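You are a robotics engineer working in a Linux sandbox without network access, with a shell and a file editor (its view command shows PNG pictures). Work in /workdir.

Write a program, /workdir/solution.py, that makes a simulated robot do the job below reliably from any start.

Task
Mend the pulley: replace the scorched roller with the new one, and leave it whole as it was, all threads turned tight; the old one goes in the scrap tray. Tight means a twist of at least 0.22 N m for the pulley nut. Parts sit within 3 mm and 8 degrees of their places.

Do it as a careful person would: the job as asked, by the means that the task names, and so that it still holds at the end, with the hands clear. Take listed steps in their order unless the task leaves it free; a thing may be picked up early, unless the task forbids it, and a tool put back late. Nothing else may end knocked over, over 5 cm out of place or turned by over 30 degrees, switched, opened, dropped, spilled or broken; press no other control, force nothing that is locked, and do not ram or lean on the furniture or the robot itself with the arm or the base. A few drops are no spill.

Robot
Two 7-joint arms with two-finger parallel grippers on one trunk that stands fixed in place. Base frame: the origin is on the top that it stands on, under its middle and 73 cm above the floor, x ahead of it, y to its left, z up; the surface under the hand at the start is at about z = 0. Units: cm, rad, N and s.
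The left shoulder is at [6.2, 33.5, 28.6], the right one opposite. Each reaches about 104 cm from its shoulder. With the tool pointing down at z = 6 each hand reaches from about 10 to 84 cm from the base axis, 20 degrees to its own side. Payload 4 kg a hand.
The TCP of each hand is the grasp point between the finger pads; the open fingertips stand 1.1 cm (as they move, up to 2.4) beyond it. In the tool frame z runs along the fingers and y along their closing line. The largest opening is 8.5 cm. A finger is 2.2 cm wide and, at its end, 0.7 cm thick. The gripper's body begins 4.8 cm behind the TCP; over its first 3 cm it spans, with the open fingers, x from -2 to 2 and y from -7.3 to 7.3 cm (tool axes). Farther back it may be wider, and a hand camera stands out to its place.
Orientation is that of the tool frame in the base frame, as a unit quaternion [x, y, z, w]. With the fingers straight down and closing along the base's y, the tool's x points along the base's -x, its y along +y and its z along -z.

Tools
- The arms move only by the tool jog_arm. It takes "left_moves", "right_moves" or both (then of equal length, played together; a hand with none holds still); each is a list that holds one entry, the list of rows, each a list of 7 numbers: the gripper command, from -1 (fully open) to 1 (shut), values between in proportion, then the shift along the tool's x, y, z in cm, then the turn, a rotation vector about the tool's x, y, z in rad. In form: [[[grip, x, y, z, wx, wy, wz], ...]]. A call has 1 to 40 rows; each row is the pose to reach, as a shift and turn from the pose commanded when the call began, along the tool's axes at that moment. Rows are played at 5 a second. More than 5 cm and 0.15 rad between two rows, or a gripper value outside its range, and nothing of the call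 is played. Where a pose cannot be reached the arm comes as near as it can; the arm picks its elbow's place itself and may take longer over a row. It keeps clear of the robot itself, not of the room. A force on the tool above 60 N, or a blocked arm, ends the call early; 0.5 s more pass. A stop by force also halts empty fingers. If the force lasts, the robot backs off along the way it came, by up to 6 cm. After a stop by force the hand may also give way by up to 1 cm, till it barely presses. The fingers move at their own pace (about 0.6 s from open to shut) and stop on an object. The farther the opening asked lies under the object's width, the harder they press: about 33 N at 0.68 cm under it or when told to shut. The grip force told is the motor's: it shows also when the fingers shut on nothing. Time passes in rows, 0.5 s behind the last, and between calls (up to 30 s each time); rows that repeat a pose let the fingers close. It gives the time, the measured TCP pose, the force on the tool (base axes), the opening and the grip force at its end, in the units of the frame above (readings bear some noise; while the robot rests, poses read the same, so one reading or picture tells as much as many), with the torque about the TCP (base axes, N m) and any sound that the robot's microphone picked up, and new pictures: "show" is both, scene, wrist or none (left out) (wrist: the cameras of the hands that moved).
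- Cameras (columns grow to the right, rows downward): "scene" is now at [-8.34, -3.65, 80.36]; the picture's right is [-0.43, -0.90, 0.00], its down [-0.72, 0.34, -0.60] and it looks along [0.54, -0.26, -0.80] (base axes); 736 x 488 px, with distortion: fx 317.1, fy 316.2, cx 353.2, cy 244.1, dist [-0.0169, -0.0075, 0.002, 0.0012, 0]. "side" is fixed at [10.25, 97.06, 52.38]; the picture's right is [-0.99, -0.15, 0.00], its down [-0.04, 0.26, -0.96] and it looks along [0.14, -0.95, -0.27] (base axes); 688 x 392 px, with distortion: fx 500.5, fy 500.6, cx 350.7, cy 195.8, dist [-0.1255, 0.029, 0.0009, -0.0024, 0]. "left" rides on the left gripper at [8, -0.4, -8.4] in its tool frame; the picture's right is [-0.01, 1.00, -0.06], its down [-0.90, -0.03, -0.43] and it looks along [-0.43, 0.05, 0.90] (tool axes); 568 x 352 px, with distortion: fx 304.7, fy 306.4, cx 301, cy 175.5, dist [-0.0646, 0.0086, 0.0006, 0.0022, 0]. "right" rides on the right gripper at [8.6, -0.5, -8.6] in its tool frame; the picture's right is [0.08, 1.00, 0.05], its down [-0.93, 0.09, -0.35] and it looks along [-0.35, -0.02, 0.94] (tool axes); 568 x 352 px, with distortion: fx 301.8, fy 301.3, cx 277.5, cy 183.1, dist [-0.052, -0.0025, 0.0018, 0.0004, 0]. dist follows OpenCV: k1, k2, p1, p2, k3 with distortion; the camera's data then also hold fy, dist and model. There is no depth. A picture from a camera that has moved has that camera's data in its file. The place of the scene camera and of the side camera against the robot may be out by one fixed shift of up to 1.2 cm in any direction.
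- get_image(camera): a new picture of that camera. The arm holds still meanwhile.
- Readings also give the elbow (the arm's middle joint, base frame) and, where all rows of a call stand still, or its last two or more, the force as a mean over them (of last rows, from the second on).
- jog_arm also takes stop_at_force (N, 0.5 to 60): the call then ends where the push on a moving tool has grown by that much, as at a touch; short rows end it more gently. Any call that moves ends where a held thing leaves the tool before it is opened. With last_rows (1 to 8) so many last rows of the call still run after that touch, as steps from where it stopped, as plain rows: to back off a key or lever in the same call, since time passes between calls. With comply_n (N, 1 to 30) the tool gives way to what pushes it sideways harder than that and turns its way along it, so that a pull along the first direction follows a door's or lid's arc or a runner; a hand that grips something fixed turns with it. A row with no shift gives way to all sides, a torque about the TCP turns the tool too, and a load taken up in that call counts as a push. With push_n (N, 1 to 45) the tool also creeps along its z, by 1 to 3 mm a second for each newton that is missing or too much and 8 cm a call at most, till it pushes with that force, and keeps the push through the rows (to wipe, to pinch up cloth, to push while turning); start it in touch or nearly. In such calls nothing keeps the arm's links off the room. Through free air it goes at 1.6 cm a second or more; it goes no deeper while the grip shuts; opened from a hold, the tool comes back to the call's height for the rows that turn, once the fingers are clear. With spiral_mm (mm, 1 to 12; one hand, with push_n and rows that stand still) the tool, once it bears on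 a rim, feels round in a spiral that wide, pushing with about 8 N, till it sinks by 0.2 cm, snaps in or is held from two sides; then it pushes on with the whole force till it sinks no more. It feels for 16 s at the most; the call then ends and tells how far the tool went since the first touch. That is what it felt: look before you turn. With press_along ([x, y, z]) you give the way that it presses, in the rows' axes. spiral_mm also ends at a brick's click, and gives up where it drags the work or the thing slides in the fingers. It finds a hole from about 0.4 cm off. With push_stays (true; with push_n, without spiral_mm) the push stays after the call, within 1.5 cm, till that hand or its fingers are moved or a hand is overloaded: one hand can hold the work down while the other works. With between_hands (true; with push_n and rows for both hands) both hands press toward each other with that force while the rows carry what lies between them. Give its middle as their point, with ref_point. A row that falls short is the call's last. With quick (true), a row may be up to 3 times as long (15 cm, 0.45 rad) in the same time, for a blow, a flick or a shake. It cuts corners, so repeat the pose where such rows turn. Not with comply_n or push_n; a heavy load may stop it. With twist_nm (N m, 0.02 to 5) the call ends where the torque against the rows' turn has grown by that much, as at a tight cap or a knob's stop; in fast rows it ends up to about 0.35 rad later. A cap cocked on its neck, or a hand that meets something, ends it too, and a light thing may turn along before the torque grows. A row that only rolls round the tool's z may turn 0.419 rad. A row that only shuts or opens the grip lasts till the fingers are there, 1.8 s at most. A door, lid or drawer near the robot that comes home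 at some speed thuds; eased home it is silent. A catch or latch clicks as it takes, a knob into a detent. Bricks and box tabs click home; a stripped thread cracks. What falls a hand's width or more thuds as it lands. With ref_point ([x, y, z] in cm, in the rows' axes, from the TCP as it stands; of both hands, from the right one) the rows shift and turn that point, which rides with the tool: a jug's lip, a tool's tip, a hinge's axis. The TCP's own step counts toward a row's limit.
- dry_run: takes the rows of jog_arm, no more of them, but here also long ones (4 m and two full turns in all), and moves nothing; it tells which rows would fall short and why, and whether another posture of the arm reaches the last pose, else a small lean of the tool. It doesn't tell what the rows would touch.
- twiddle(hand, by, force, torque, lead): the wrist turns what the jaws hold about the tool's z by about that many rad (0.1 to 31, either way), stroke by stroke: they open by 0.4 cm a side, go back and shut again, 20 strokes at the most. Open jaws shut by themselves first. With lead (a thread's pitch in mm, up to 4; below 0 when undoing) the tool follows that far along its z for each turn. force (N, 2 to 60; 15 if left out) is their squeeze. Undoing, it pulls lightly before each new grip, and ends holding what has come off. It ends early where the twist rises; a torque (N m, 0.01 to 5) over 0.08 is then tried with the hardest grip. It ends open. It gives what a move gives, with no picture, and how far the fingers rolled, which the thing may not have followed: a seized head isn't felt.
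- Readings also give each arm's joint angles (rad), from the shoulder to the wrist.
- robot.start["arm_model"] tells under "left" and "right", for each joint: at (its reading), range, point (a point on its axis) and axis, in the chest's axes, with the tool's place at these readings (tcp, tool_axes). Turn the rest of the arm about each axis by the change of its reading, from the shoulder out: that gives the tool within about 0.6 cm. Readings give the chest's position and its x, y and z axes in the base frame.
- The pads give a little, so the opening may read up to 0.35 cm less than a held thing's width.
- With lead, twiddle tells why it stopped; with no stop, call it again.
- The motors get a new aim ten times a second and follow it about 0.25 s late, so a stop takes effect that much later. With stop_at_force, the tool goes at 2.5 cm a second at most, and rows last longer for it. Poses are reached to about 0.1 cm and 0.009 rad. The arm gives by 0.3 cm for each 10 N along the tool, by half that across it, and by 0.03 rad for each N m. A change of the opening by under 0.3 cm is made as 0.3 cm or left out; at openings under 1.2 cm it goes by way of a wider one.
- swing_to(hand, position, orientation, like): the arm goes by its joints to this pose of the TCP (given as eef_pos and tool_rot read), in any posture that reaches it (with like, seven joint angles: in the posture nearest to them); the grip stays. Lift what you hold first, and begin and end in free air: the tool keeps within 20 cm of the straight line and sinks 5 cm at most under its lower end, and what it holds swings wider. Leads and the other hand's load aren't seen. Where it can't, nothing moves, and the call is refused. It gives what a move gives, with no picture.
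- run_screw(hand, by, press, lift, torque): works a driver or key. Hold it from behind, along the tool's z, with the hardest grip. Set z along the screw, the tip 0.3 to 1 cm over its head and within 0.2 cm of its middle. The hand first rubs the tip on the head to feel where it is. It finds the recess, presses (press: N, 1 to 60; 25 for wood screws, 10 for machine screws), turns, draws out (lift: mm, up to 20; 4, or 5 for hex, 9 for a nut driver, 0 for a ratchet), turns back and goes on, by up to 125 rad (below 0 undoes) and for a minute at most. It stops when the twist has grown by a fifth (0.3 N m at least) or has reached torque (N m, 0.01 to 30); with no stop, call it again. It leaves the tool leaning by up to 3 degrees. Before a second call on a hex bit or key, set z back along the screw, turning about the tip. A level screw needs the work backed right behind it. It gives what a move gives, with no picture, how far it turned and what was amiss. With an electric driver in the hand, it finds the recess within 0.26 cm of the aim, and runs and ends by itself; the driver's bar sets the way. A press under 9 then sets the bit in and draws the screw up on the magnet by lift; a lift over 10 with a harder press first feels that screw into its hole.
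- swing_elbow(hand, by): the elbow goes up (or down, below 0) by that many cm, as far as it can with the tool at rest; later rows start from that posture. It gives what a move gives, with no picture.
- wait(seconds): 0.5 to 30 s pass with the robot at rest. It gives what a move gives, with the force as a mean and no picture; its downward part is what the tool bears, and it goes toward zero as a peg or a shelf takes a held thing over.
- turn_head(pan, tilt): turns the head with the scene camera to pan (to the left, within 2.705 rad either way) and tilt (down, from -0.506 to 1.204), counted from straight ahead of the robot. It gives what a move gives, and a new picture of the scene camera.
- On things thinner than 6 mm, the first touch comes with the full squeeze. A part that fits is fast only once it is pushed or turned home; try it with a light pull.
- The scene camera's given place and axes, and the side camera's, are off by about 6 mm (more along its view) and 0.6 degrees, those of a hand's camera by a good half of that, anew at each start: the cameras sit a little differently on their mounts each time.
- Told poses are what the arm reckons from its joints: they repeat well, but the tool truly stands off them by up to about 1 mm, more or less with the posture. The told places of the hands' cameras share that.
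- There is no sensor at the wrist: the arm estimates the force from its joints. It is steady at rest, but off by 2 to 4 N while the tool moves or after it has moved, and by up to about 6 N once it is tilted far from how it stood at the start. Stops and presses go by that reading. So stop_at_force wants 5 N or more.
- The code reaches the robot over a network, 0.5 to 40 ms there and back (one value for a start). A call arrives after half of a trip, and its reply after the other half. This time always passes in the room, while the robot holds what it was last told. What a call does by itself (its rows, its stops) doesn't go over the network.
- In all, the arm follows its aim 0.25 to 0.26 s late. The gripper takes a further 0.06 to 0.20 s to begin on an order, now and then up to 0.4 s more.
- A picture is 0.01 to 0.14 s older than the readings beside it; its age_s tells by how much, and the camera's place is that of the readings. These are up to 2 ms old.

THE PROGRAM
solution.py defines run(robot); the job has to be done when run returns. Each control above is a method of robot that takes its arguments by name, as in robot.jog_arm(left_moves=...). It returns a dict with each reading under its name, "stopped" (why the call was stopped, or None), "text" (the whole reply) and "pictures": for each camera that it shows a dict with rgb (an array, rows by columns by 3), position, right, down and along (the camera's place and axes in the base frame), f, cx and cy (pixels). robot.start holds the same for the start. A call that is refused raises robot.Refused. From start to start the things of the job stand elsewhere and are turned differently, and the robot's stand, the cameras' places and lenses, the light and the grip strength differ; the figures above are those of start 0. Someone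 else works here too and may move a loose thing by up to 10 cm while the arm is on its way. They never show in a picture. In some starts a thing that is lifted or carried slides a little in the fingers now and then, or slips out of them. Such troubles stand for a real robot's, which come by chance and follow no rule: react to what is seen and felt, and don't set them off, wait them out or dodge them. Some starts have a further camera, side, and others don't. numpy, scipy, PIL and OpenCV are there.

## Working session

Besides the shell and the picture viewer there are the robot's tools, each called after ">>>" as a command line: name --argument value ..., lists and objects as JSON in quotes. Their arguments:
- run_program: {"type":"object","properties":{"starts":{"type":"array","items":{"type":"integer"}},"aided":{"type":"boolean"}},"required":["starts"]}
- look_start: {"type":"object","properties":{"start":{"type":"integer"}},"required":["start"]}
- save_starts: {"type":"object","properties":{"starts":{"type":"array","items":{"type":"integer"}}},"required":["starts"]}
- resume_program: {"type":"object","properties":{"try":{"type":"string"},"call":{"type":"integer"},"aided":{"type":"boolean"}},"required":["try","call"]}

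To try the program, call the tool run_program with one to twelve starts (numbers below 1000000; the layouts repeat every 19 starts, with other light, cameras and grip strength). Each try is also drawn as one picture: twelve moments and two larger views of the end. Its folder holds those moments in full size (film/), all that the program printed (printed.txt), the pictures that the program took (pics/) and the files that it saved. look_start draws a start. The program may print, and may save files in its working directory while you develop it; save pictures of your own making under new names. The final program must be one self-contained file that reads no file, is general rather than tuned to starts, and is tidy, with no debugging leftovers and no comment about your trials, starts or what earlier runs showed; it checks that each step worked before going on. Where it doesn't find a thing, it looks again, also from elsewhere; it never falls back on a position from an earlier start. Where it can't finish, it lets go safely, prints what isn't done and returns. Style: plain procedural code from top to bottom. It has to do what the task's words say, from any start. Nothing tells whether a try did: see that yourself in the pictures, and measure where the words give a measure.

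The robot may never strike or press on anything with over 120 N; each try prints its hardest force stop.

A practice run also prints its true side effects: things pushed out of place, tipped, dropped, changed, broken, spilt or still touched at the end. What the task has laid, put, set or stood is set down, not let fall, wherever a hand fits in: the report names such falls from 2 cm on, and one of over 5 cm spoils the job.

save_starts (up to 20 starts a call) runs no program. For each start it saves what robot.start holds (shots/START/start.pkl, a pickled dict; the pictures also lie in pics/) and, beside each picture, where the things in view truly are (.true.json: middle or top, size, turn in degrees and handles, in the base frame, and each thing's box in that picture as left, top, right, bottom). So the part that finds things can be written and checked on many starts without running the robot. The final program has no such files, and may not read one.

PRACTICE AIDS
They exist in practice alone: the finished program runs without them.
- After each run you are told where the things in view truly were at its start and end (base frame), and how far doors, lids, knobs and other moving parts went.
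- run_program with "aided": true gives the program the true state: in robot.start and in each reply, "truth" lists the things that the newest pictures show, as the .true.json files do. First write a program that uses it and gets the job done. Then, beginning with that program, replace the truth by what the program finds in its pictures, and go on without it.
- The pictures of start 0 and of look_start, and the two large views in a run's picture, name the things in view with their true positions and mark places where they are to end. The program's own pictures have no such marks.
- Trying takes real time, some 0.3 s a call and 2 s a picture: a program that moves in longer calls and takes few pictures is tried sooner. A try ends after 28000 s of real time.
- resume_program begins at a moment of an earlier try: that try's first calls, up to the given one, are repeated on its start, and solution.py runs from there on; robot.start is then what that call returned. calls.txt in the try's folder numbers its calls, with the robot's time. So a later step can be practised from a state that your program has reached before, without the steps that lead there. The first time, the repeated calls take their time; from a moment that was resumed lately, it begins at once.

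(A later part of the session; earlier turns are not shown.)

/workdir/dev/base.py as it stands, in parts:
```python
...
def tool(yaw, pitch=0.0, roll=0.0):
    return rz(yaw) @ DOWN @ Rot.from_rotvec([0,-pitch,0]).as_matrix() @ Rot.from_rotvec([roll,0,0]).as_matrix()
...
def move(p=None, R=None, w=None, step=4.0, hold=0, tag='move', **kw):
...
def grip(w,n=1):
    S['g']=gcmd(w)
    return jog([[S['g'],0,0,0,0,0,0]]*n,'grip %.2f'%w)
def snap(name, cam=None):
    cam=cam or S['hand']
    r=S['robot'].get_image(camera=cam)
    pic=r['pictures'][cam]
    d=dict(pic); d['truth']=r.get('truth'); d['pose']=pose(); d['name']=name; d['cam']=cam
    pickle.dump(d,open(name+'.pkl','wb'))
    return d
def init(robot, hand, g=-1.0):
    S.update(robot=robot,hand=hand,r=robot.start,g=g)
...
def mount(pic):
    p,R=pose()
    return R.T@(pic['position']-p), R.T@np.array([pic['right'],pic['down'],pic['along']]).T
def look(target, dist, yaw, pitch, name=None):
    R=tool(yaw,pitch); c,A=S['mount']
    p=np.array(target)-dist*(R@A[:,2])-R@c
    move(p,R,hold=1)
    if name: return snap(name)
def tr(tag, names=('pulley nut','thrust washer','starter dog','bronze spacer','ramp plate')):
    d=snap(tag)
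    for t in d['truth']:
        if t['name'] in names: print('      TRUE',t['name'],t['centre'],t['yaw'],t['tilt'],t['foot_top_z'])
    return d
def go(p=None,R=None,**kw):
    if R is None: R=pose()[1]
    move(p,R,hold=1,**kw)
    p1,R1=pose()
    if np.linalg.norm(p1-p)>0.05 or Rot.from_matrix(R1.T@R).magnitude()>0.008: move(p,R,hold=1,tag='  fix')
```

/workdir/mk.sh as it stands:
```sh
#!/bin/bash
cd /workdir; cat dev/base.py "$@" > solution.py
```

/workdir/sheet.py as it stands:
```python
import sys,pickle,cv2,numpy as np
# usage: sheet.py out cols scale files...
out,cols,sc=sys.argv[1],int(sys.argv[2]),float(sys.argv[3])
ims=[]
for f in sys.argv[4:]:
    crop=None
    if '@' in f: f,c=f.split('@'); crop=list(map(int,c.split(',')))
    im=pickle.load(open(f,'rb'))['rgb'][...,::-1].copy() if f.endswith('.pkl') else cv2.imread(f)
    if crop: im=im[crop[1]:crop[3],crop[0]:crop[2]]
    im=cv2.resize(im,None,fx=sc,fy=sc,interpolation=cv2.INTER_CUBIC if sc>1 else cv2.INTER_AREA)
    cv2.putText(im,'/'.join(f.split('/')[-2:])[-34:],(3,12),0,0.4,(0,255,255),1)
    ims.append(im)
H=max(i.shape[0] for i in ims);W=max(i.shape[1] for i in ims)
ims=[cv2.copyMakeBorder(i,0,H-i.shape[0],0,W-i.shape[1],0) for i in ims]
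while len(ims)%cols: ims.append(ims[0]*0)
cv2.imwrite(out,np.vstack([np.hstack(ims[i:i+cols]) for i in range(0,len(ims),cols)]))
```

```bash
cd /workdir; cat > dims.py <<'E'
import json,glob
import numpy as np
from collections import defaultdict
D=defaultdict(list)
for s in range(19):
    th={}
    for f in glob.glob(f'shots/{s}/pics/*.true.json')+glob.glob(f'shots/{s+19}/pics/*.true.json'):
        for t in json.load(open(f))['things']:
            if 'centre' in t and 'size' in t: th[t['name']+('_in' if t['name']=='roller' and t['centre'][2]>4 else '')]=t
    S=th['sliding sheave']; u=(S['size'][0]/14.5+S['size'][2]/12.52+th['ramp plate']['size'][0]/12.15)/3
    top=(S['foot_top_z'][1]+S['centre'][2]+6.26*u+S['foot_top_z'][0]+12.52*u)/3
    D['u'].append([u])
    for n,t in th.items():
        if n in('sliding sheave','ramp plate','bronze spacer','starter dog','thrust washer','pulley nut','scorched roller','roller_in'):
            D[n].append([*(np.array(t['size'])/u),*((np.array(t['foot_top_z'])-top)/u),(t['centre'][2]-top)/u,np.hypot(*(np.array(t['centre'])-S['centre'])[:2])/u])
np.set_printoptions(precision=3,suppress=True,linewidth=150)
print(np.array(D['u']).ravel())
print(np.array(D['pulley nut'])[:,5])
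for n,v in D.items(): print(n,len(v),np.mean(v,0),np.std(v,0))
E
python3 dims.py
cat > dev/e4.py <<'E'
def run(robot):
    init(robot,'left',1)
    c=np.array([27.69,-5.13]); top=13.68; TIP=2.4; zb=1.2
    at=lambda z,dx=0,dy=0: np.array([c[0]+dx,c[1]+dy,z])
    S['mount']=mount(snap('h_nut'))
    R=tool(np.radians(-41))
    def put(name,xy,z):
        go([*xy,19.5],R)
        go([*xy,z+0.4],R)
        snap('hb_'+name)
        move([*xy,z-0.1],R,hold=1,tag='down')
        grip(S['r']['left_opening']+1.0)
        tr('rel_'+name)
        go([*xy,z+5],R)
        snap('over_'+name)
        go([*xy,19.5],R)
    put('nut',(22,5),19.54-16.35+zb)
    for name,zlo,zhi,w,xy in (('washer',11.63,12.16,2.8,(27,6)),('dog',10.7,11.63,3.2,(32,6)),('spacer',9.68,10.7,2.5,(37,4)),('plate',8.0,9.68,3.2,(35,15))):
        go(at(18),R,w=w+1.2)
        zt=zlo+0.15 if name!='plate' else zhi-0.9
        go(at(zt+TIP),R)
        snap('pre_'+name)
        grip(0)
        move(at(top+1+TIP+zt-zlo),R,step=1,hold=1)
        tr('h_'+name)
        if name=='plate': xy=(33,22); zb=0
        put(name,xy,zb+TIP+zt-zlo)
    grip(8.5)
    go(at(20),R); snap('open1')
    look(at(7),22,np.radians(-41),-0.4,'open2')
    go(at(20),R)
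    for y in (-11,-71):
        R=tool(np.radians(y)); go(at(17.5)+R[:,0]*-1,R); snap('open%d'%-y)
E
./mk.sh dev/e4.py
```

```text
[0.998 0.891 0.911 1.039 0.896 0.965 0.955 0.932 1.009 0.94  1.047 1.001 0.985 0.996 0.98  1.029 0.94  1.004 1.014]
[-0.916 -0.873 -0.884 -0.774 -0.941 -0.94  -0.989 -0.93  -0.774 -0.832 -0.782 -0.931 -0.78  -0.737 -0.922 -0.785 -0.938 -0.779 -0.998]
u 19 [0.975] [0.046]
roller_in 19 [ 2.077  1.554  2.077 -8.018 -5.848 -6.944  3.709] [0.034 0.032 0.034 0.042 0.047 0.029 0.074]
ramp plate 19 [12.148 12.062  1.662 -5.697 -4.029 -4.855  0.056] [0.023 0.035 0.032 0.033 0.03  0.028 0.054]
starter dog 19 [ 3.227  3.227  0.923 -3.003 -2.065 -2.523  0.005] [0.029 0.029 0.031 0.037 0.035 0.031 0.021]
bronze spacer 19 [ 2.482  2.482  1.025 -4.029 -2.998 -3.522  0.005] [0.027 0.027 0.03  0.03  0.034 0.036 0.021]
thrust washer 19 [ 2.79   2.79   0.514 -2.065 -1.552 -1.811  0.005] [0.025 0.025 0.024 0.035 0.026 0.031 0.021]
pulley nut 19 [ 2.585  2.585  1.241 -1.484 -0.237 -0.869  0.   ] [0.026 0.026 0.031 0.081 0.092 0.082 0.   ]
scorched roller 7 [ 2.077  1.555  2.077 -7.999 -5.819 -6.938  3.744] [0.033 0.03  0.033 0.038 0.024 0.014 0.081]
sliding sheave 19 [ 14.49   14.49   12.531 -12.534   0.002  -6.248   0.   ] [0.024 0.024 0.027 0.019 0.027 0.023 0.   ]
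```

>>> resume_program --try "005_start0" --call 50 --aided true

```text
start 0: the program ran to its end; ended at 337 s after 109 calls; force stops 0; side effects: none; picture: runs/006_start0/film.png
truly, at the start (base frame, cm): roller middle [23.6, -17.2, 2.2], turned -143.0 degrees; roller middle [24.9, -2.8, 6.8], turned 139.0 degrees; ramp plate middle [27.6, -5.2, 8.9], turned -101.0 degrees; starter dog middle [27.7, -5.2, 11.2], turned -101.0 degrees; bronze spacer middle [27.7, -5.2, 10.2], turned -101.0 degrees; thrust washer middle [27.7, -5.2, 11.9], turned -101.0 degrees; pulley nut middle [27.7, -5.2, 12.8], turned -101.0 degrees; scorched roller middle [28.4, -1.4, 6.8], turned 79.0 degrees; scrap tray top [31.1, -21.8, 1.6], turned 75.0 degrees; scrap tray middle [31.1, -21.8, 2.4], turned 75.0 degrees; pulley leaflet middle [51.9, -13.2, 12.7], turned -99.0 degrees; fork oil bottle middle [61.0, 21.3, 10.9], turned 62.0 degrees; sliding sheave middle [27.7, -5.2, 7.5], turned -101.0 degrees; pulley board middle [27.7, -5.2, 0.8], turned -101.0 degrees
truly, at the end (base frame, cm): roller middle [27.0, -8.8, 6.8], turned -101.0 degrees; roller middle [30.6, -7.6, 6.8], turned -41.0 degrees; roller middle [31.3, -3.9, 6.8], turned 19.0 degrees; roller middle [23.6, -17.2, 2.2], turned -143.0 degrees; roller middle [24.9, -2.8, 6.8], turned 139.0 degrees; roller middle [24.3, -6.4, 6.8], turned -161.0 degrees; ramp plate middle [33.0, 21.9, 1.5], turned -100.0 degrees; starter dog middle [32.0, 5.9, 1.7], turned -101.0 degrees; bronze spacer middle [37.0, 4.0, 1.7], turned -101.0 degrees; thrust washer middle [27.2, 6.2, 1.5], turned -99.0 degrees; pulley nut middle [22.0, 5.0, 1.8], turned 79.0 degrees; scorched roller middle [28.4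, -1.5, 6.8], turned 79.0 degrees; scrap tray top [31.1, -21.9, 1.6], turned 75.0 degrees; sliding sheave middle [27.7, -5.2, 7.5], turned -101.0 degrees; pulley board middle [27.7, -5.2, 0.8], turned -101.0 degrees; scrap tray middle [31.1, -21.9, 2.4], turned 75.0 degrees
.5] -99.0 0 [1.2, 1.7]
      TRUE pulley nut [22.0, 5.0, 1.8] 79.0 0 [1.2, 2.5]
move t 312.5 [33.04, 22.05, 19.54] yaw -41.3 F [-0.3, 0.0, -1.4] T [0.03, -0.14, 0.14] open 3.48 32.1 None
  fix t 313.4 [33.05, 22.03, 19.53] yaw -40.7 F [-0.4, -0.4, -1.2] T [0.08, -0.11, 0.08] open 3.48 33.2 None
move t 315.0 [33.1, 21.89, 3.78] yaw -41.0 F [-0.4, 0.8, 6.5] T [-0.42, 0.12, 0.03] open 3.51 32.7 None
  fix t 315.9 [33.04, 21.97, 3.7] yaw -41.0 F [0.0, 0.3, 10.0] T [-0.7, 0.11, 0.11] open 3.51 32.8 None
down t 316.9 [33.03, 21.96, 3.66] yaw -41.2 F [-0.5, -0.9, 26.4] T [-0.5, 0.08, 0.13] open 3.51 32.7 None
grip 4.51 t 318.4 [33.02, 21.95, 3.66] yaw -41.2 F [-0.2, 0.0, 2.7] T [-0.1, -0.01, 0.13] open 4.56 0.0 None
      TRUE ramp plate [33.0, 21.9, 1.5] -100.0 6 [0.0, 3.0]
      TRUE starter dog [32.0, 5.9, 1.7] -101.0 0 [1.2, 2.2]
      TRUE bronze spacer [37.0, 4.0, 1.7] -101.0 0 [1.2, 2.3]
      TRUE thrust washer [27.2, 6.2, 1.5] -99.0 0 [1.2, 1.7]
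      TRUE pulley nut [22.0, 5.0, 1.8] 79.0 0 [1.2, 2.5]
move t 319.5 [32.86, 22.07, 7.22] yaw -41.1 F [-1.2, 0.9, 1.2] T [-0.21, -0.17, 0.18] open 4.56 0.1 None
  fix t 320.5 [33.05, 22.01, 8.2] yaw -40.6 F [-1.9, -0.6, 1.6] T [-0.05, -0.27, 0.14] open 4.56 0.1 None
move t 321.8 [33.06, 22.05, 19.48] yaw -41.2 F [1.0, -0.3, 2.3] T [-0.01, 0.16, 0.02] open 4.56 0.1 None
  fix t 322.8 [32.99, 21.95, 19.5] yaw -41.2 F [0.6, -0.1, 2.3] T [-0.05, 0.09, -0.02] open 4.56 0.1 None
grip 8.50 t 323.9 [32.99, 21.95, 19.49] yaw -41.2 F [0.8, -0.2, 2.4] T [-0.05, 0.11, -0.02] open 8.51 0.1 None
move t 326.1 [27.67, -5.22, 20.02] yaw -40.9 F [-0.6, 0.5, 3.5] T [-0.12, -0.09, 0.24] open 8.51 0.0 None
  fix t 327.1 [27.76, -5.06, 19.94] yaw -40.9 F [-0.9, 0.8, 3.6] T [-0.23, -0.14, 0.18] open 8.51 0.0 None
move t 328.5 [29.9, -7.62, 18.06] yaw -41.2 F [-0.6, -0.1, 1.7] T [-0.22, -0.22, 0.14] open 8.51 0.1 None
move t 329.8 [27.63, -5.09, 20.04] yaw -40.9 F [0.2, 0.2, 3.1] T [-0.1, -0.12, 0.08] open 8.51 0.1 None
  fix t 330.8 [27.7, -5.15, 20.04] yaw -40.9 F [0.4, 0.2, 3.3] T [-0.16, -0.1, 0.07] open 8.51 0.1 None
move t 332.3 [28.68, -5.4, 17.44] yaw -11.1 F [-0.8, 0.2, 2.4] T [-0.16, -0.25, 0.09] open 8.51 0.0 None
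  fix t 333.2 [28.6, -5.25, 17.53] yaw -11.3 F [-1.1, 0.4, 1.4] T [-0.24, -0.34, -0.11] open 8.51 0.0 None
move t 335.6 [28.09, -6.09, 17.51] yaw -70.7 F [0.0, -1.1, 1.8] T [0.03, -0.04, 0.21] open 8.51 0.1 None
  fix t 336.6 [28.0, -6.06, 17.52] yaw -71.0 F [0.4, -0.8, 1.8] T [0.04, 0.02, 0.19] open 8.51 0.0 None
```

```bash
cd /workdir; R=runs/006_start0; grep -v "^move\|  fix" $R/printed.txt | uniq | awk '!s[$0]++' | cut -c1-170;  python3 sheet.py v/a.png 5 2 $R/{h,hb,over}_{nut,washer,dog,spacer,plate}.pkl@200,110,400,330; python3 sheet.py v/b.png 2 2.5 $R/open{1,2,11,71}.pkl@120,0,480,352
```

```text
down t 242.8 [22.0, 4.95, 4.65] yaw -40.9 F [-3.3, -0.8, 15.4] T [-0.19, -0.11, 0.07] open 1.96 32.8 None
grip 2.96 t 244.4 [21.99, 5.0, 4.64] yaw -40.9 F [-0.4, -0.5, 2.7] T [0.02, -0.15, 0.05] open 2.96 0.1 None
      TRUE ramp plate [27.6, -5.2, 8.9] -101.0 0 [8.0, 9.7]
      TRUE starter dog [27.7, -5.2, 11.2] -101.0 0 [10.7, 11.6]
      TRUE bronze spacer [27.7, -5.2, 10.2] -101.0 0 [9.7, 10.7]
      TRUE thrust washer [27.7, -5.2, 11.9] -100.0 0 [11.6, 12.2]
      TRUE pulley nut [22.0, 5.0, 1.8] 79.0 0 [1.2, 2.5]
grip 0.00 t 253.2 [27.7, -5.22, 14.33] yaw -41.2 F [0.0, 0.6, 4.3] T [-0.22, 0.04, 0.22] open 2.75 33.3 None
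      TRUE thrust washer [27.7, -5.1, 14.7] -100.0 0 [14.5, 15.0]
down t 260.3 [27.01, 5.91, 4.1] yaw -40.9 F [-1.3, -0.1, 12.1] T [-0.14, -0.24, 0.2] open 0.0 23.2 None
grip 1.00 t 261.7 [27.0, 5.9, 4.14] yaw -40.9 F [-1.5, 0.1, 3.3] T [-0.18, -0.18, 0.18] open 0.97 0.1 None
      TRUE thrust washer [27.2, 6.2, 1.5] -99.0 0 [1.2, 1.7]
grip 0.00 t 272.1 [27.68, -5.16, 13.27] yaw -40.9 F [-0.3, 0.0, 3.0] T [-0.16, -0.04, 0.01] open 3.19 33.2 None
      TRUE starter dog [27.7, -5.2, 15.2] -101.0 1 [14.7, 15.7]
down t 278.7 [32.01, 6.0, 3.78] yaw -41.2 F [-1.6, 0.5, 5.4] T [-0.06, -0.11, 0.1] open 3.19 32.4 None
grip 4.19 t 279.6 [32.14, 6.16, 3.68] yaw -41.1 F [1.9, 2.7, 2.6] T [-0.16, -0.02, 0.09] open 4.16 0.0 None
      TRUE starter dog [32.0, 5.9, 1.7] -101.0 0 [1.2, 2.2]
grip 0.00 t 288.6 [27.7, -5.14, 12.27] yaw -41.1 F [-0.8, -0.4, 3.1] T [0.09, -0.23, 0.07] open 2.43 32.7 None
      TRUE bronze spacer [27.7, -5.2, 15.2] -101.0 0 [14.7, 15.7]
down t 296.3 [36.99, 4.01, 3.79] yaw -41.3 F [-1.7, 1.4, 5.9] T [0.03, -0.17, 0.1] open 2.43 33.5 None
grip 3.43 t 297.3 [37.01, 4.01, 3.67] yaw -41.3 F [-1.1, -0.7, 2.8] T [0.04, -0.21, 0.11] open 3.44 0.0 None
      TRUE bronze spacer [37.0, 4.0, 1.7] -101.0 0 [1.2, 2.3]
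grip 0.00 t 308.0 [27.68, -5.21, 11.23] yaw -40.9 F [0.8, -0.1, 2.1] T [-0.04, 0.16, 0.07] open 3.48 32.6 None
      TRUE ramp plate [27.6, -5.1, 15.5] -101.0 0 [14.6, 16.3]
down t 316.9 [33.03, 21.96, 3.66] yaw -41.2 F [-0.5, -0.9, 26.4] T [-0.5, 0.08, 0.13] open 3.51 32.7 None
grip 4.51 t 318.4 [33.02, 21.95, 3.66] yaw -41.2 F [-0.2, 0.0, 2.7] T [-0.1, -0.01, 0.13] open 4.56 0.0 None
      TRUE ramp plate [33.0, 21.9, 1.5] -100.0 6 [0.0, 3.0]
grip 8.50 t 323.9 [32.99, 21.95, 19.49] yaw -41.2 F [0.8, -0.2, 2.4] T [-0.05, 0.11, -0.02] open 8.51 0.1 None
```

View /workdir/v/a.png

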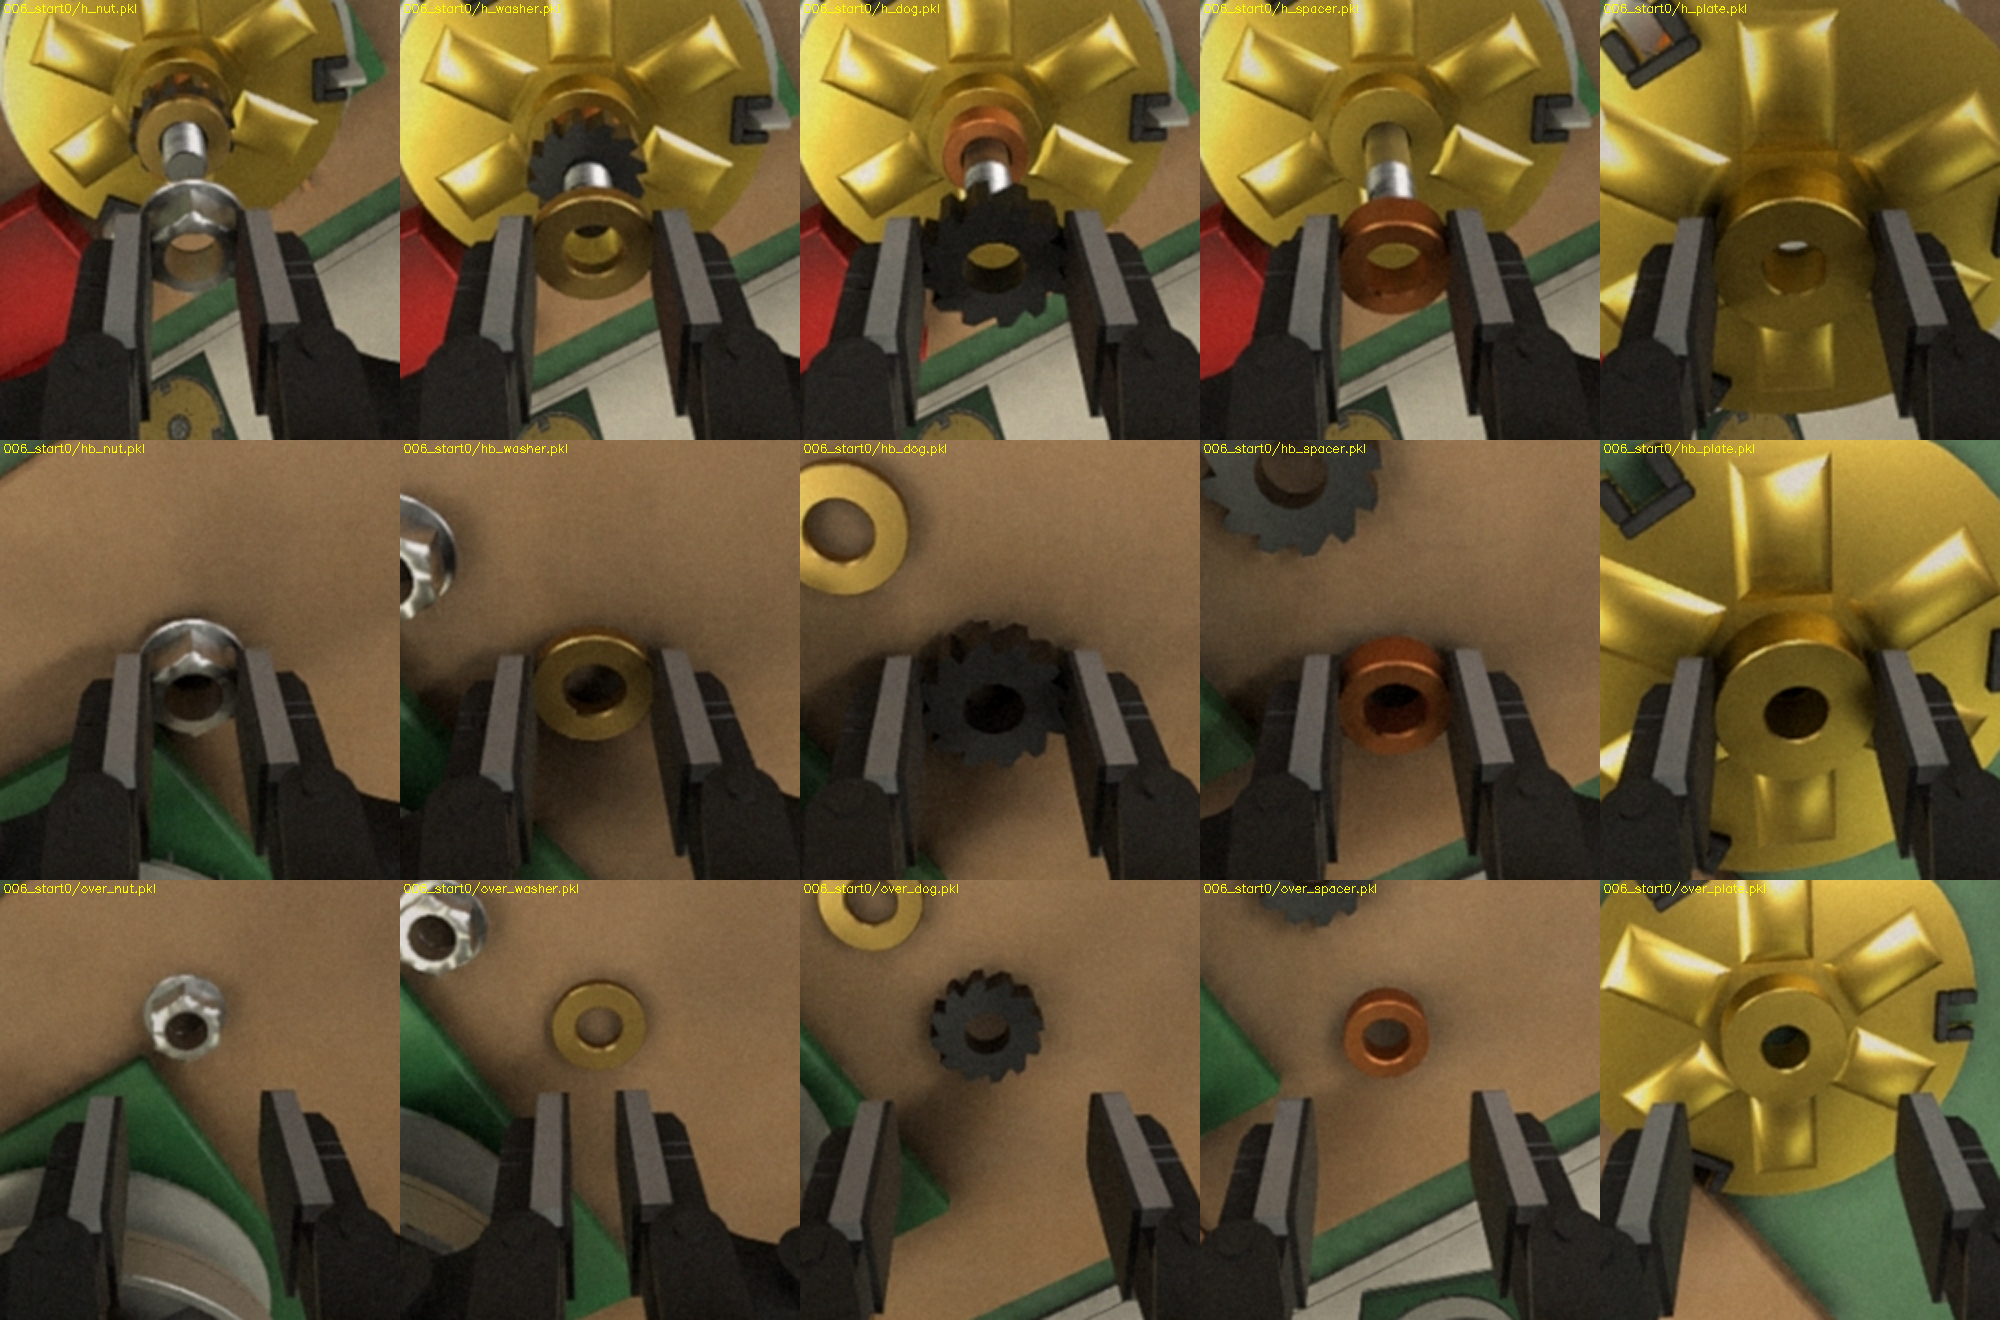

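View /workdir/v/b.png

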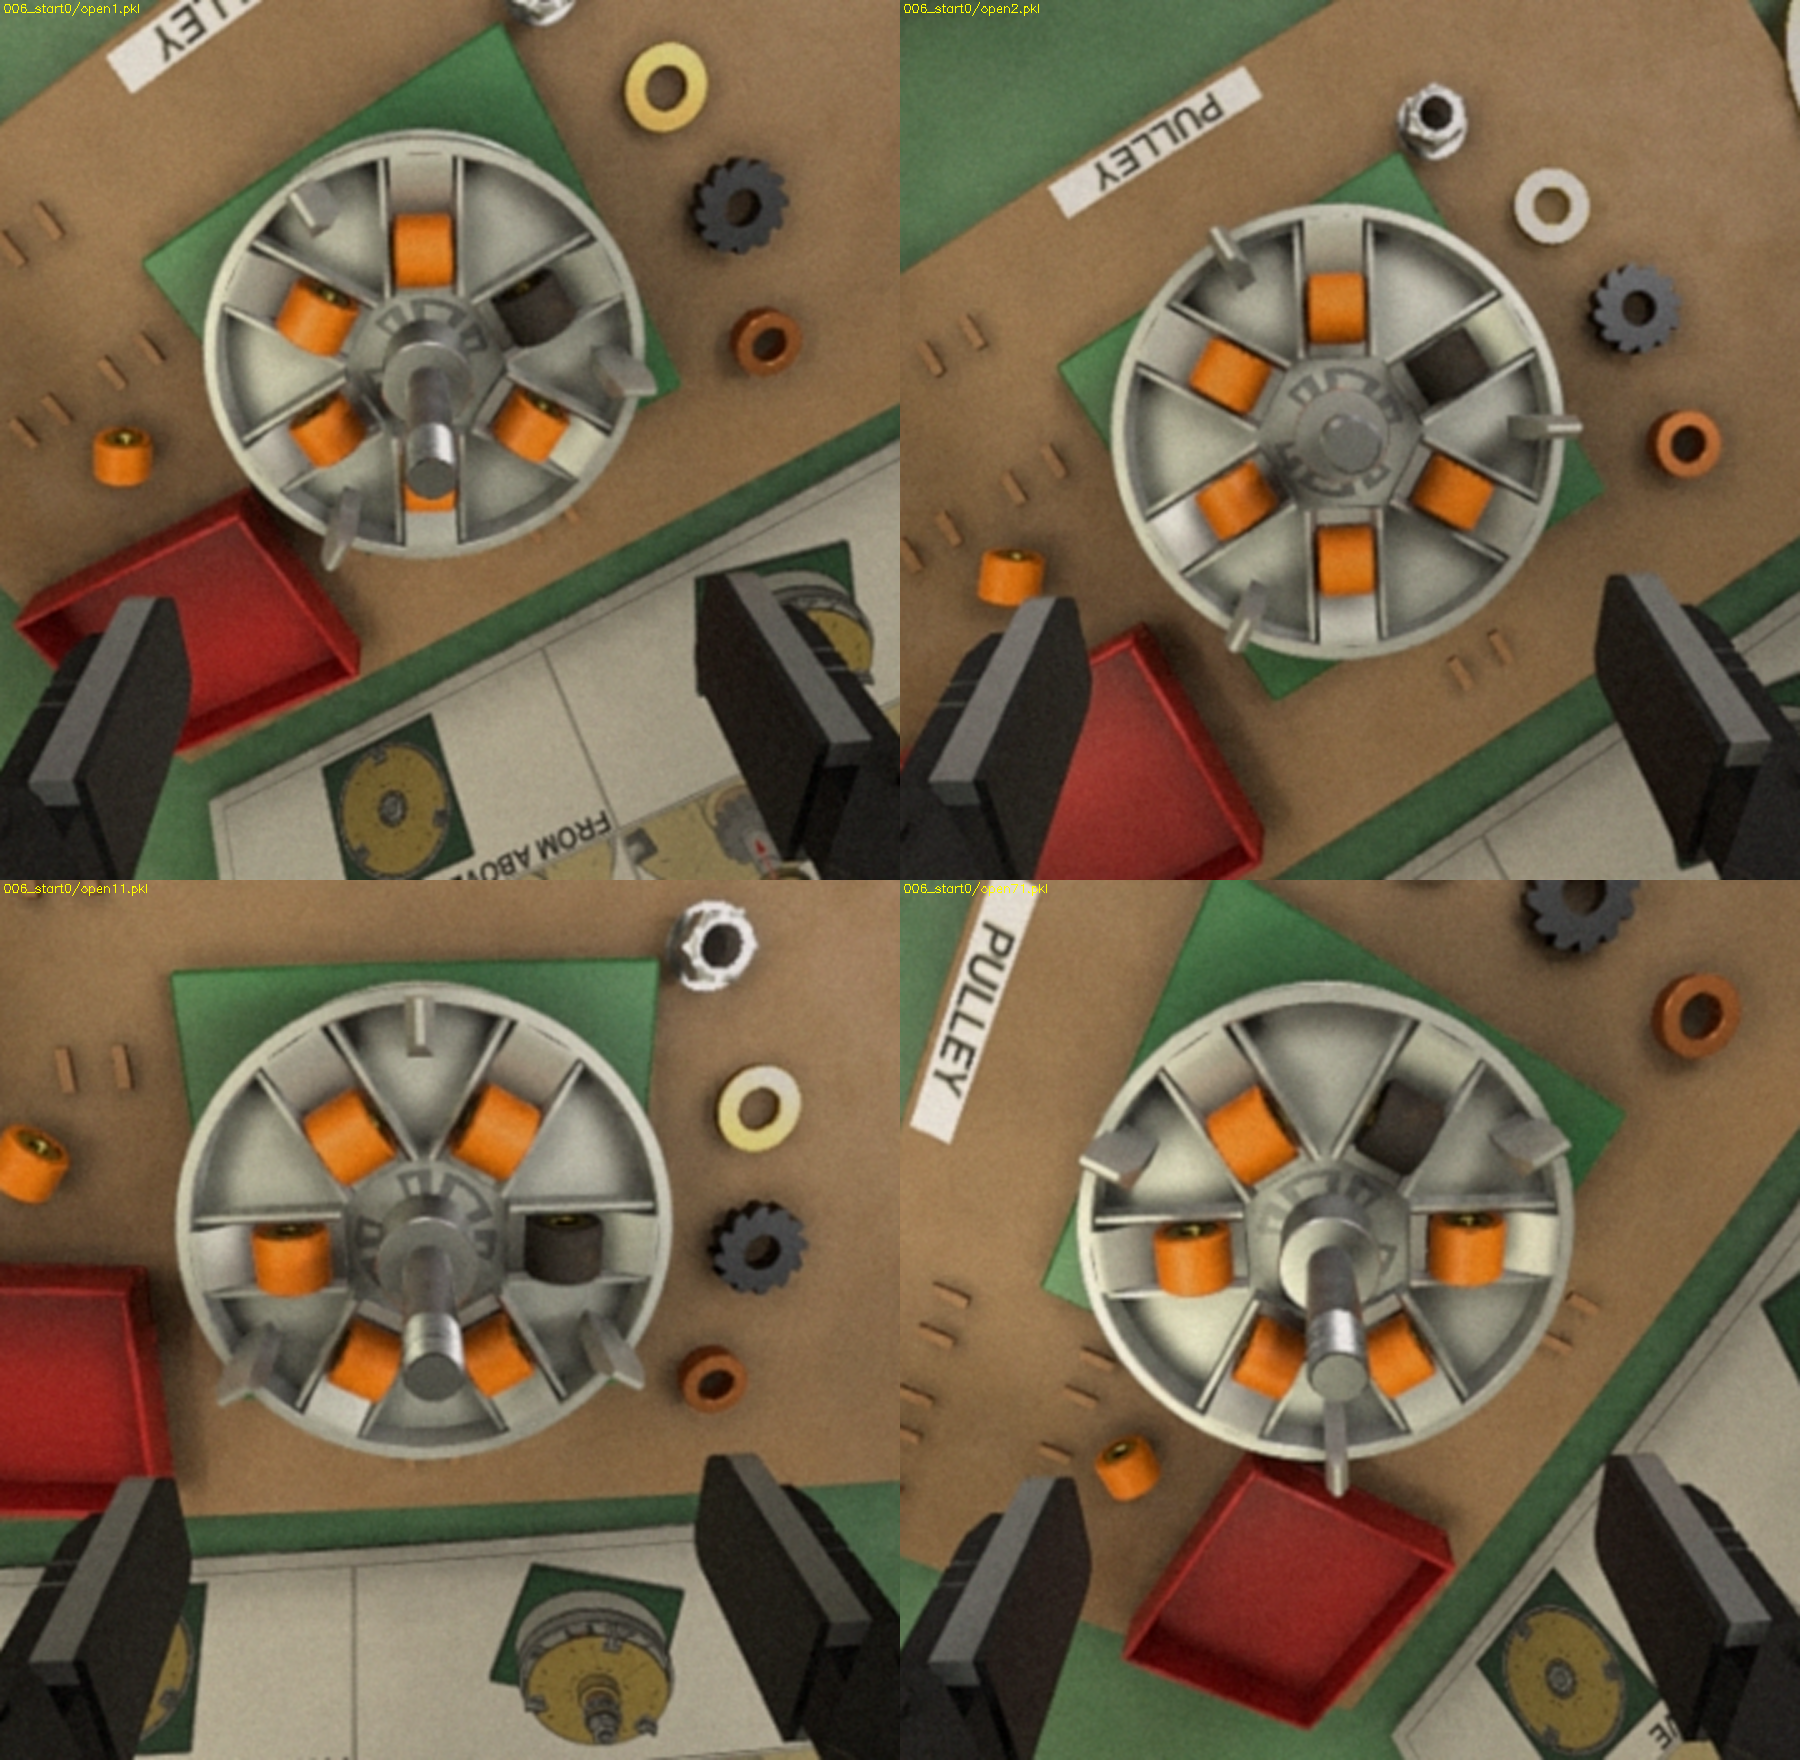

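```bash
cd /workdir; R=runs/006_start0; grep -v TRUE $R/printed.txt | head -42 | cut -c1-130
```

```text
move t 238.4 [21.91, 5.03, 19.47] yaw -41.0 F [-0.5, 0.3, 1.9] T [-0.09, -0.23, 0.02] open 1.96 33.1 None
  fix t 239.3 [22.03, 4.98, 19.5] yaw -41.0 F [-0.8, 0.3, 2.0] T [-0.07, -0.23, -0.01] open 1.96 33.5 None
move t 240.8 [22.03, 5.07, 4.81] yaw -41.0 F [0.1, 0.0, 2.2] T [-0.11, -0.06, 0.13] open 1.96 33.2 None
  fix t 241.8 [22.0, 4.97, 4.8] yaw -41.1 F [0.0, -0.1, 2.1] T [-0.1, -0.05, 0.08] open 1.96 32.8 None
down t 242.8 [22.0, 4.95, 4.65] yaw -40.9 F [-3.3, -0.8, 15.4] T [-0.19, -0.11, 0.07] open 1.96 32.8 None
grip 2.96 t 244.4 [21.99, 5.0, 4.64] yaw -40.9 F [-0.4, -0.5, 2.7] T [0.02, -0.15, 0.05] open 2.96 0.1 None
move t 245.6 [22.01, 4.98, 8.97] yaw -40.9 F [0.8, -0.8, 3.1] T [-0.01, 0.01, 0.02] open 2.96 0.1 None
  fix t 246.5 [21.97, 5.03, 9.41] yaw -40.9 F [-0.2, -1.2, 2.6] T [0.11, 0.0, 0.03] open 2.96 0.0 None
move t 247.9 [22.07, 4.97, 19.56] yaw -41.0 F [0.4, 0.2, 1.5] T [-0.05, 0.0, 0.04] open 2.96 0.1 None
  fix t 248.8 [21.97, 4.98, 19.44] yaw -41.3 F [-0.3, -0.8, 1.7] T [0.04, -0.13, 0.2] open 2.96 0.1 None
move t 250.2 [27.67, -5.11, 18.0] yaw -40.9 F [0.0, 0.9, 1.1] T [-0.21, 0.02, 0.03] open 3.95 0.1 None
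move t 251.1 [27.75, -5.11, 14.16] yaw -40.9 F [0.9, 0.7, 3.8] T [-0.09, 0.21, 0.2] open 3.95 0.2 None
  fix t 252.0 [27.72, -5.21, 14.29] yaw -41.2 F [0.1, 0.6, 3.3] T [-0.18, -0.03, 0.22] open 3.95 0.1 None
grip 0.00 t 253.2 [27.7, -5.22, 14.33] yaw -41.2 F [0.0, 0.6, 4.3] T [-0.22, 0.04, 0.22] open 2.75 33.3 None
move t 254.6 [27.72, -5.08, 17.15] yaw -41.3 F [-0.5, 1.2, 0.3] T [-0.16, -0.18, 0.13] open 2.75 32.7 None
move t 255.9 [26.91, 6.0, 19.46] yaw -40.7 F [0.2, -1.0, 1.1] T [-0.06, 0.03, 0.09] open 2.75 32.7 None
  fix t 256.9 [26.98, 6.0, 19.53] yaw -40.7 F [-0.1, -1.2, 1.4] T [0.01, -0.01, 0.04] open 2.75 32.0 None
move t 258.4 [27.1, 6.1, 4.2] yaw -41.2 F [-1.1, -0.9, 1.2] T [0.03, -0.17, 0.07] open 2.75 32.5 None
  fix t 259.3 [27.03, 5.91, 4.07] yaw -41.3 F [-0.2, 0.0, 2.4] T [-0.1, 0.05, 0.14] open 2.75 32.8 None
down t 260.3 [27.01, 5.91, 4.1] yaw -40.9 F [-1.3, -0.1, 12.1] T [-0.14, -0.24, 0.2] open 0.0 23.2 None
grip 1.00 t 261.7 [27.0, 5.9, 4.14] yaw -40.9 F [-1.5, 0.1, 3.3] T [-0.18, -0.18, 0.18] open 0.97 0.1 None
move t 262.9 [26.97, 6.13, 8.31] yaw -40.9 F [-0.6, -0.3, 1.6] T [0.02, -0.17, 0.13] open 1.01 0.1 None
  fix t 263.8 [27.0, 5.93, 8.74] yaw -40.7 F [-1.7, -0.4, 2.2] T [-0.08, -0.3, 0.16] open 1.01 0.0 None
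move t 265.2 [26.99, 6.09, 19.5] yaw -41.2 F [-1.5, -0.4, 0.6] T [-0.09, -0.27, 0.08] open 1.01 0.1 None
  fix t 266.1 [26.96, 6.01, 19.5] yaw -41.2 F [-1.5, 0.2, 0.7] T [-0.15, -0.23, 0.13] open 1.01 0.1 None
move t 267.5 [27.73, -5.24, 18.01] yaw -40.9 F [0.9, 0.4, 2.6] T [-0.17, 0.09, 0.15] open 4.41 0.1 None
  fix t 268.4 [27.7, -5.09, 18.01] yaw -40.9 F [1.3, 0.2, 3.1] T [-0.19, 0.06, 0.08] open 4.41 0.0 None
move t 269.5 [27.71, -5.07, 13.25] yaw -41.0 F [-0.4, 0.1, 3.2] T [-0.27, -0.19, 0.14] open 4.41 0.2 None
  fix t 270.5 [27.68, -5.16, 13.26] yaw -40.9 F [-0.1, 0.1, 2.4] T [-0.15, -0.06, 0.02] open 4.41 0.1 None
grip 0.00 t 272.1 [27.68, -5.16, 13.27] yaw -40.9 F [-0.3, 0.0, 3.0] T [-0.16, -0.04, 0.01] open 3.19 33.2 None
move t 273.7 [27.68, -5.1, 17.27] yaw -41.5 F [-1.1, -0.2, 2.6] T [0.03, -0.21, 0.11] open 3.19 32.6 None
move t 275.3 [31.99, 6.02, 19.46] yaw -41.0 F [-0.7, -0.2, 2.0] T [-0.05, -0.11, 0.1] open 3.19 33.0 None
move t 276.8 [32.05, 5.99, 4.09] yaw -40.6 F [0.8, -0.3, 2.0] T [0.03, 0.03, 0.08] open 3.19 32.8 None
  fix t 277.7 [31.96, 6.03, 4.21] yaw -41.1 F [0.6, -0.6, 1.2] T [0.11, 0.03, 0.07] open 3.19 33.1 None
down t 278.7 [32.01, 6.0, 3.78] yaw -41.2 F [-1.6, 0.5, 5.4] T [-0.06, -0.11, 0.1] open 3.19 32.4 None
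grip 4.19 t 279.6 [32.14, 6.16, 3.68] yaw -41.1 F [1.9, 2.7, 2.6] T [-0.16, -0.02, 0.09] open 4.16 0.0 None
move t 280.8 [31.78, 5.81, 8.68] yaw -41.1 F [1.0, 0.8, 1.3] T [-0.28, 0.14, 0.08] open 4.2 0.0 None
  fix t 281.8 [32.09, 5.95, 8.81] yaw -41.1 F [0.8, 0.6, 1.7] T [-0.14, 0.09, 0.14] open 4.2 0.0 None
move t 283.1 [32.02, 6.04, 19.47] yaw -40.6 F [-1.1, -0.1, 1.0] T [-0.11, -0.31, -0.01] open 4.2 0.1 None
  fix t 284.1 [31.95, 5.94, 19.53] yaw -41.1 F [-0.5, -0.5, 0.7] T [-0.01, -0.23, 0.14] open 4.2 0.1 None
move t 285.4 [27.68, -5.17, 17.9] yaw -41.1 F [0.0, 0.4, 1.7] T [-0.02, 0.02, 0.14] open 3.72 0.2 None
  fix t 286.3 [27.71, -5.06, 18.0] yaw -41.0 F [-0.2, -1.0, 1.1] T [0.13, -0.1, 0.17] open 3.72 0.0 None
```

```bash
cd /workdir; python3 -c "
import pickle
for s in list(range(19))+[19,20]:
    d=pickle.load(open(f'shots/{s}/start.pkl','rb'))
    import numpy as np
    p=d['pictures']['left']
    print(s,np.round(d['left_joint angles'],1),np.round(d['right_joint angles'],1),(p['position']-d['left_eef_pos']).round(1),p['along'].round(2), d['arm_model']['left']['point'][0])
"
cat > dev/cam.py <<'E'
import numpy as np, cv2, pickle
def axes(pic): return np.array([pic['right'],pic['down'],pic['along']],float)
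def project(pic,P):
    q=(np.asarray(P,float)-pic['position'])@axes(pic).T
    z=np.maximum(q[...,2],1e-3); x=q[...,0]/z; y=q[...,1]/z
    k1,k2,p1,p2,k3=pic['dist']; r2=np.minimum(x*x+y*y,3)
    g=1+r2*(k1+r2*(k2+r2*k3))
    return np.stack([pic['f']*(x*g+2*p1*x*y+p2*(r2+2*x*x))+pic['cx'],pic['fy']*(y*g+p1*(r2+2*y*y)+2*p2*x*y)+pic['cy']],-1)
def plan(pic,c,z,half,res,yaw=0):
    g=np.arange(-half,half+res/2,res); X,Y=np.meshgrid(g,g)
    P=np.stack([c[0]+X*np.cos(yaw)-Y*np.sin(yaw),c[1]+X*np.sin(yaw)+Y*np.cos(yaw),0*X+z],-1)
    uv=project(pic,P).astype(np.float32)
    return cv2.remap(pic['rgb'],uv[...,0],uv[...,1],cv2.INTER_CUBIC)
def load(f): return pickle.load(open(f,'rb'))
E
cat > t1.py <<'E'
exec(open('dev/cam.py').read())
from scipy.ndimage import map_coordinates
from scipy.optimize import minimize
from scipy.spatial.transform import Rotation as Rot
R='runs/006_start0/'
P=[load(R+n+'.pkl') for n in('open1','open2','open11','open71')]
c=np.array([27.69,-5.15]);top=13.68;k=1.033
def adj(p,x):
    q=dict(p);A=axes(p);q['position']=p['position']+x[:3]@A
    A=Rot.from_rotvec(x[3:6]*0.02).as_matrix()@A
    q['right'],q['down'],q['along']=A;return q
# calibrate by photo-consistency on the board, and the shaft top
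def hp(im):
    g=im.astype(np.float32); return cv2.GaussianBlur(g,(0,0),1)
pts={'top':([*c,top],[(431,478),(1341,427),(434,1378),(1337,1378)])}
def px(i,uv): return np.array([(uv[0]-900*(i%2)+.5)/2.5-.5+120,(uv[1]-880*(i//2)+.5)/2.5-.5])
T={'cornerA':[(502,25),(1398,152),(659,959),None],'cornerB':[(143,265),(1058,367),(172,972),(1041,1287)],
'washer':[(666,87),(1552,206),(759,1108),None],'spacer':[(768,343),(1689,444),(715,1384),(1701,1014)],
'postA':[(305,193),(1222,240),(419,1008),(1102,1169)],'postB':[(641,381),(1566,427),(629,1376),(1552,1160)],
'wall_out':[(381,160),(1301,224),(587,1066),(1384,1024)][:2]+[None,None],
'wall2':[(574,234),(1496,294),None,None],
'boss':[(427,375),(1340,428),(429,1261),(1329,1259)],
'wA':[(381,160),(1301,224),(512,1025),(1168,1068)],'wB':[(462,160),(1371,224),(586,1067),(1238,1025)],
'wAi':[(390,290),(1305,358),(426,1159),(1243,1204)]}
from scipy.optimize import least_squares
names=list(T)
def res(x):
    Q=[adj(p,x) for p in P];r=[x[:3]/.35*.5,x[3:6]/.3*.5]
    for i,uv in enumerate(pts['top'][1]): r.append(project(Q[i],pts['top'][0])-px(i,uv))
    for j,n in enumerate(names):
        for i,uv in enumerate(T[n]):
            if uv: r.append(project(Q[i],x[6+3*j:9+3*j])-px(i,uv))
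    r.append([(x[6+3*2+2]-1.72)*20,(x[6+3*3+2]-2.23)*20])
    return np.concatenate(r)
s=least_squares(res,np.r_[np.zeros(6),np.tile([28,-5,5],len(names))],loss='soft_l1')
print(s.x[:6].round(2),np.abs(s.fun).max())
for j,n in enumerate(names):
    p=s.x[6+3*j:9+3*j];d=p[:2]-c;print(n,p.round(2),'r %.2f z %.2f a %.1f'%(np.hypot(*d)/k,(p[2]-top)/k,np.degrees(np.arctan2(d[1],d[0]))+101))
np.save('v/cal0.npy',s.x[:6])
E
python3 t1.py
```

```text
0 [ 0.4  0.4 -0.4  1.1  0.2  1.6  2.4] [ 2.  -0.6  1.1  1.8  0.5  1.6  2.3] [-8.1 -0.6  8.4] [ 0.43  0.05 -0.9 ] [6.0, 33.0, -12.83]
1 [-0.   0.1  0.5  1.6 -0.1  1.4 -2.6] [ 0.8  0.3 -0.   1.3  0.   1.6  2.4] [-8.6  0.1  8.5] [ 0.41  0.05 -0.91] [6.0, 33.0, -12.83]
2 [ 0.3  0.1 -0.3  1.5  0.   1.5  2.5] [ 0.3  0.1 -0.4  1.5  0.1  1.5  2.5] [-8.4 -0.3  8. ] [ 0.44  0.   -0.9 ] [6.0, 33.0, -12.83]
3 [ 0.3  0.1 -0.4  1.5  0.1  1.5  2.5] [-0.6  0.3 -1.2  1.6  0.3  1.5  2.5] [-8.  -0.7  8.3] [ 0.35  0.03 -0.93] [6.0, 33.0, -12.83]
4 [-0.1  0.3 -0.6  1.5  0.2  1.4  2.5] [-0.1  0.3 -0.7  1.5  0.2  1.5  2.6] [-8.3 -0.5  8.3] [ 0.49  0.06 -0.87] [6.0, 33.0, -12.83]
5 [ 0.5  0.5 -0.3  1.   0.1  1.7  2.4] [ 0.4  0.5  1.1  1.4 -0.4  1.5 -2.5] [-8.3 -0.7  8.2] [ 0.36 -0.03 -0.93] [6.0, 33.0, -12.83]
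6 [ 0.4  0.6 -0.3  0.9  0.2  1.6  2.5] [ 0.4  0.3  1.   1.4 -0.3  1.6 -2.6] [-8.4  0.   8.5] [ 0.42 -0.04 -0.9 ] [6.0, 33.0, -12.83]
7 [-0.1  0.3 -0.7  1.6  0.2  1.4  2.5] [-0.8  0.3 -1.3  1.6  0.3  1.5  2.6] [-8.4 -0.   8.2] [ 0.49  0.02 -0.87] [6.0, 33.0, -12.83]
8 [ 0.6  0.4 -0.   1.1  0.   1.7  2.5] [ 2.1 -0.4  1.4  1.7  0.4  1.5  2.4] [-8.2 -0.6  8.3] [ 0.37 -0.03 -0.93] [6.0, 33.0, -12.83]
9 [-0.2  0.2 -0.7  1.6  0.2  1.4  2.6] [-0.1  0.3 -0.7  1.5  0.2  1.4  2.5] [-8.4 -0.4  8.5] [ 0.43  0.01 -0.9 ] [6.0, 33.0, -12.83]
10 [ 0.   0.4 -0.7  1.4  0.2  1.4  2.4] [-0.6  0.4 -1.4  1.5  0.4  1.6  2.4] [-7.9 -0.4  8.2] [ 0.5  -0.05 -0.86] [6.0, 33.0, -12.83]
11 [ 0.1  0.3 -0.5  1.5  0.1  1.4  2.6] [-0.5  0.6 -1.2  1.4  0.5  1.5  2.5] [-7.8  0.2  8.3] [ 0.49  0.06 -0.87] [6.0, 33.0, -12.83]
12 [-0.1  0.3 -0.7  1.5  0.2  1.4  2.5] [-0.7  0.6 -1.4  1.5  0.5  1.5  2.5] [-8.   0.   8.4] [ 0.49 -0.06 -0.87] [6.0, 33.0, -12.83]
13 [-0.8  0.6 -1.8  1.7  0.6  1.5  2.2] [ 0.6  0.3 -0.2  1.4  0.1  1.4  2.4] [-8.1 -0.4  8.5] [ 0.44 -0.05 -0.9 ] [6.0, 33.0, -12.83]
14 [-0.8  0.5 -1.3  1.4  0.5  1.6  2.7] [ 0.6  0.2 -0.1  1.4  0.   1.6  2.4] [-7.4 -0.5  7.9] [ 0.36 -0.04 -0.93] [6.0, 33.0, -12.83]
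15 [ 0.2  0.4 -0.4  1.4  0.2  1.4  2.5] [ 2.1 -0.7  1.1  1.7  0.6  1.7  2.1] [-7.9 -0.5  7.9] [ 0.39  0.   -0.92] [6.0, 33.0, -12.83]
16 [ 0.2  0.1 -0.4  1.5  0.   1.5  2.6] [ 0.   0.3 -0.5  1.4  0.1  1.5  2.6] [-7.6  0.   8. ] [ 0.49 -0.05 -0.87] [6.0, 33.0, -12.83]
17 [-0.1  0.2 -0.6  1.5  0.1  1.5  2.7] [ 0.2  0.1 -0.4  1.5  0.   1.6  2.5] [-8.1  0.4  8.4] [ 0.36 -0.06 -0.93] [6.0, 33.0, -12.83]
18 [ 0.6  0.2 -0.1  1.3  0.   1.6  2.5] [-0.2  0.2 -0.7  1.4  0.1  1.6  2.6] [-8.  -0.5  7.9] [ 0.37  0.06 -0.93] [6.0, 33.0, -12.83]
19 [ 0.4  0.6 -0.2  0.8  0.1  1.7  2.5] [ 2.  -0.6  1.4  1.5  0.6  1.7  2.5] [-7.9 -0.3  8.4] [ 0.44 -0.02 -0.9 ] [6.0, 33.0, -12.83]
20 [ 0.3  0.3  0.9  1.7 -0.3  1.3 -2.5] [0.8 0.4 0.  1.2 0.  1.5 2.3] [-7.8 -0.7  8.1] [ 0.44  0.06 -0.9 ] [6.0, 33.0, -12.83]
[ 0.23  0.04 -0.03  0.36 -0.03  0.06] 6.921118967921899
cornerA [22.17  2.99  2.36] r 9.52 z -10.95 a 225.1
cornerB [ 19.65 -10.7    2.5 ] r 9.46 z -10.83 a -44.4
washer [27.18  6.02  1.72] r 10.82 z -11.58 a 193.6
spacer [36.82  3.87  2.23] r 12.43 z -11.08 a 145.6
postA [21.74 -4.02  8.31] r 5.86 z -5.19 a 270.3
postB [31.58 -0.61  8.9 ] r 5.79 z -4.63 a 150.4
wall_out [22.51 -2.01  6.98] r 5.86 z -6.48 a 249.7
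wall2 [27.67  0.77  6.76] r 5.73 z -6.70 a 191.2
boss [27.62 -5.05  7.86] r 0.11 z -5.63 a 226.7
wA [22.58 -1.95  6.87] r 5.84 z -6.60 a 248.9
wB [23.93 -0.42  7.  ] r 5.85 z -6.46 a 229.5
wAi [25.34 -4.54  6.89] r 2.35 z -6.57 a 266.3
```

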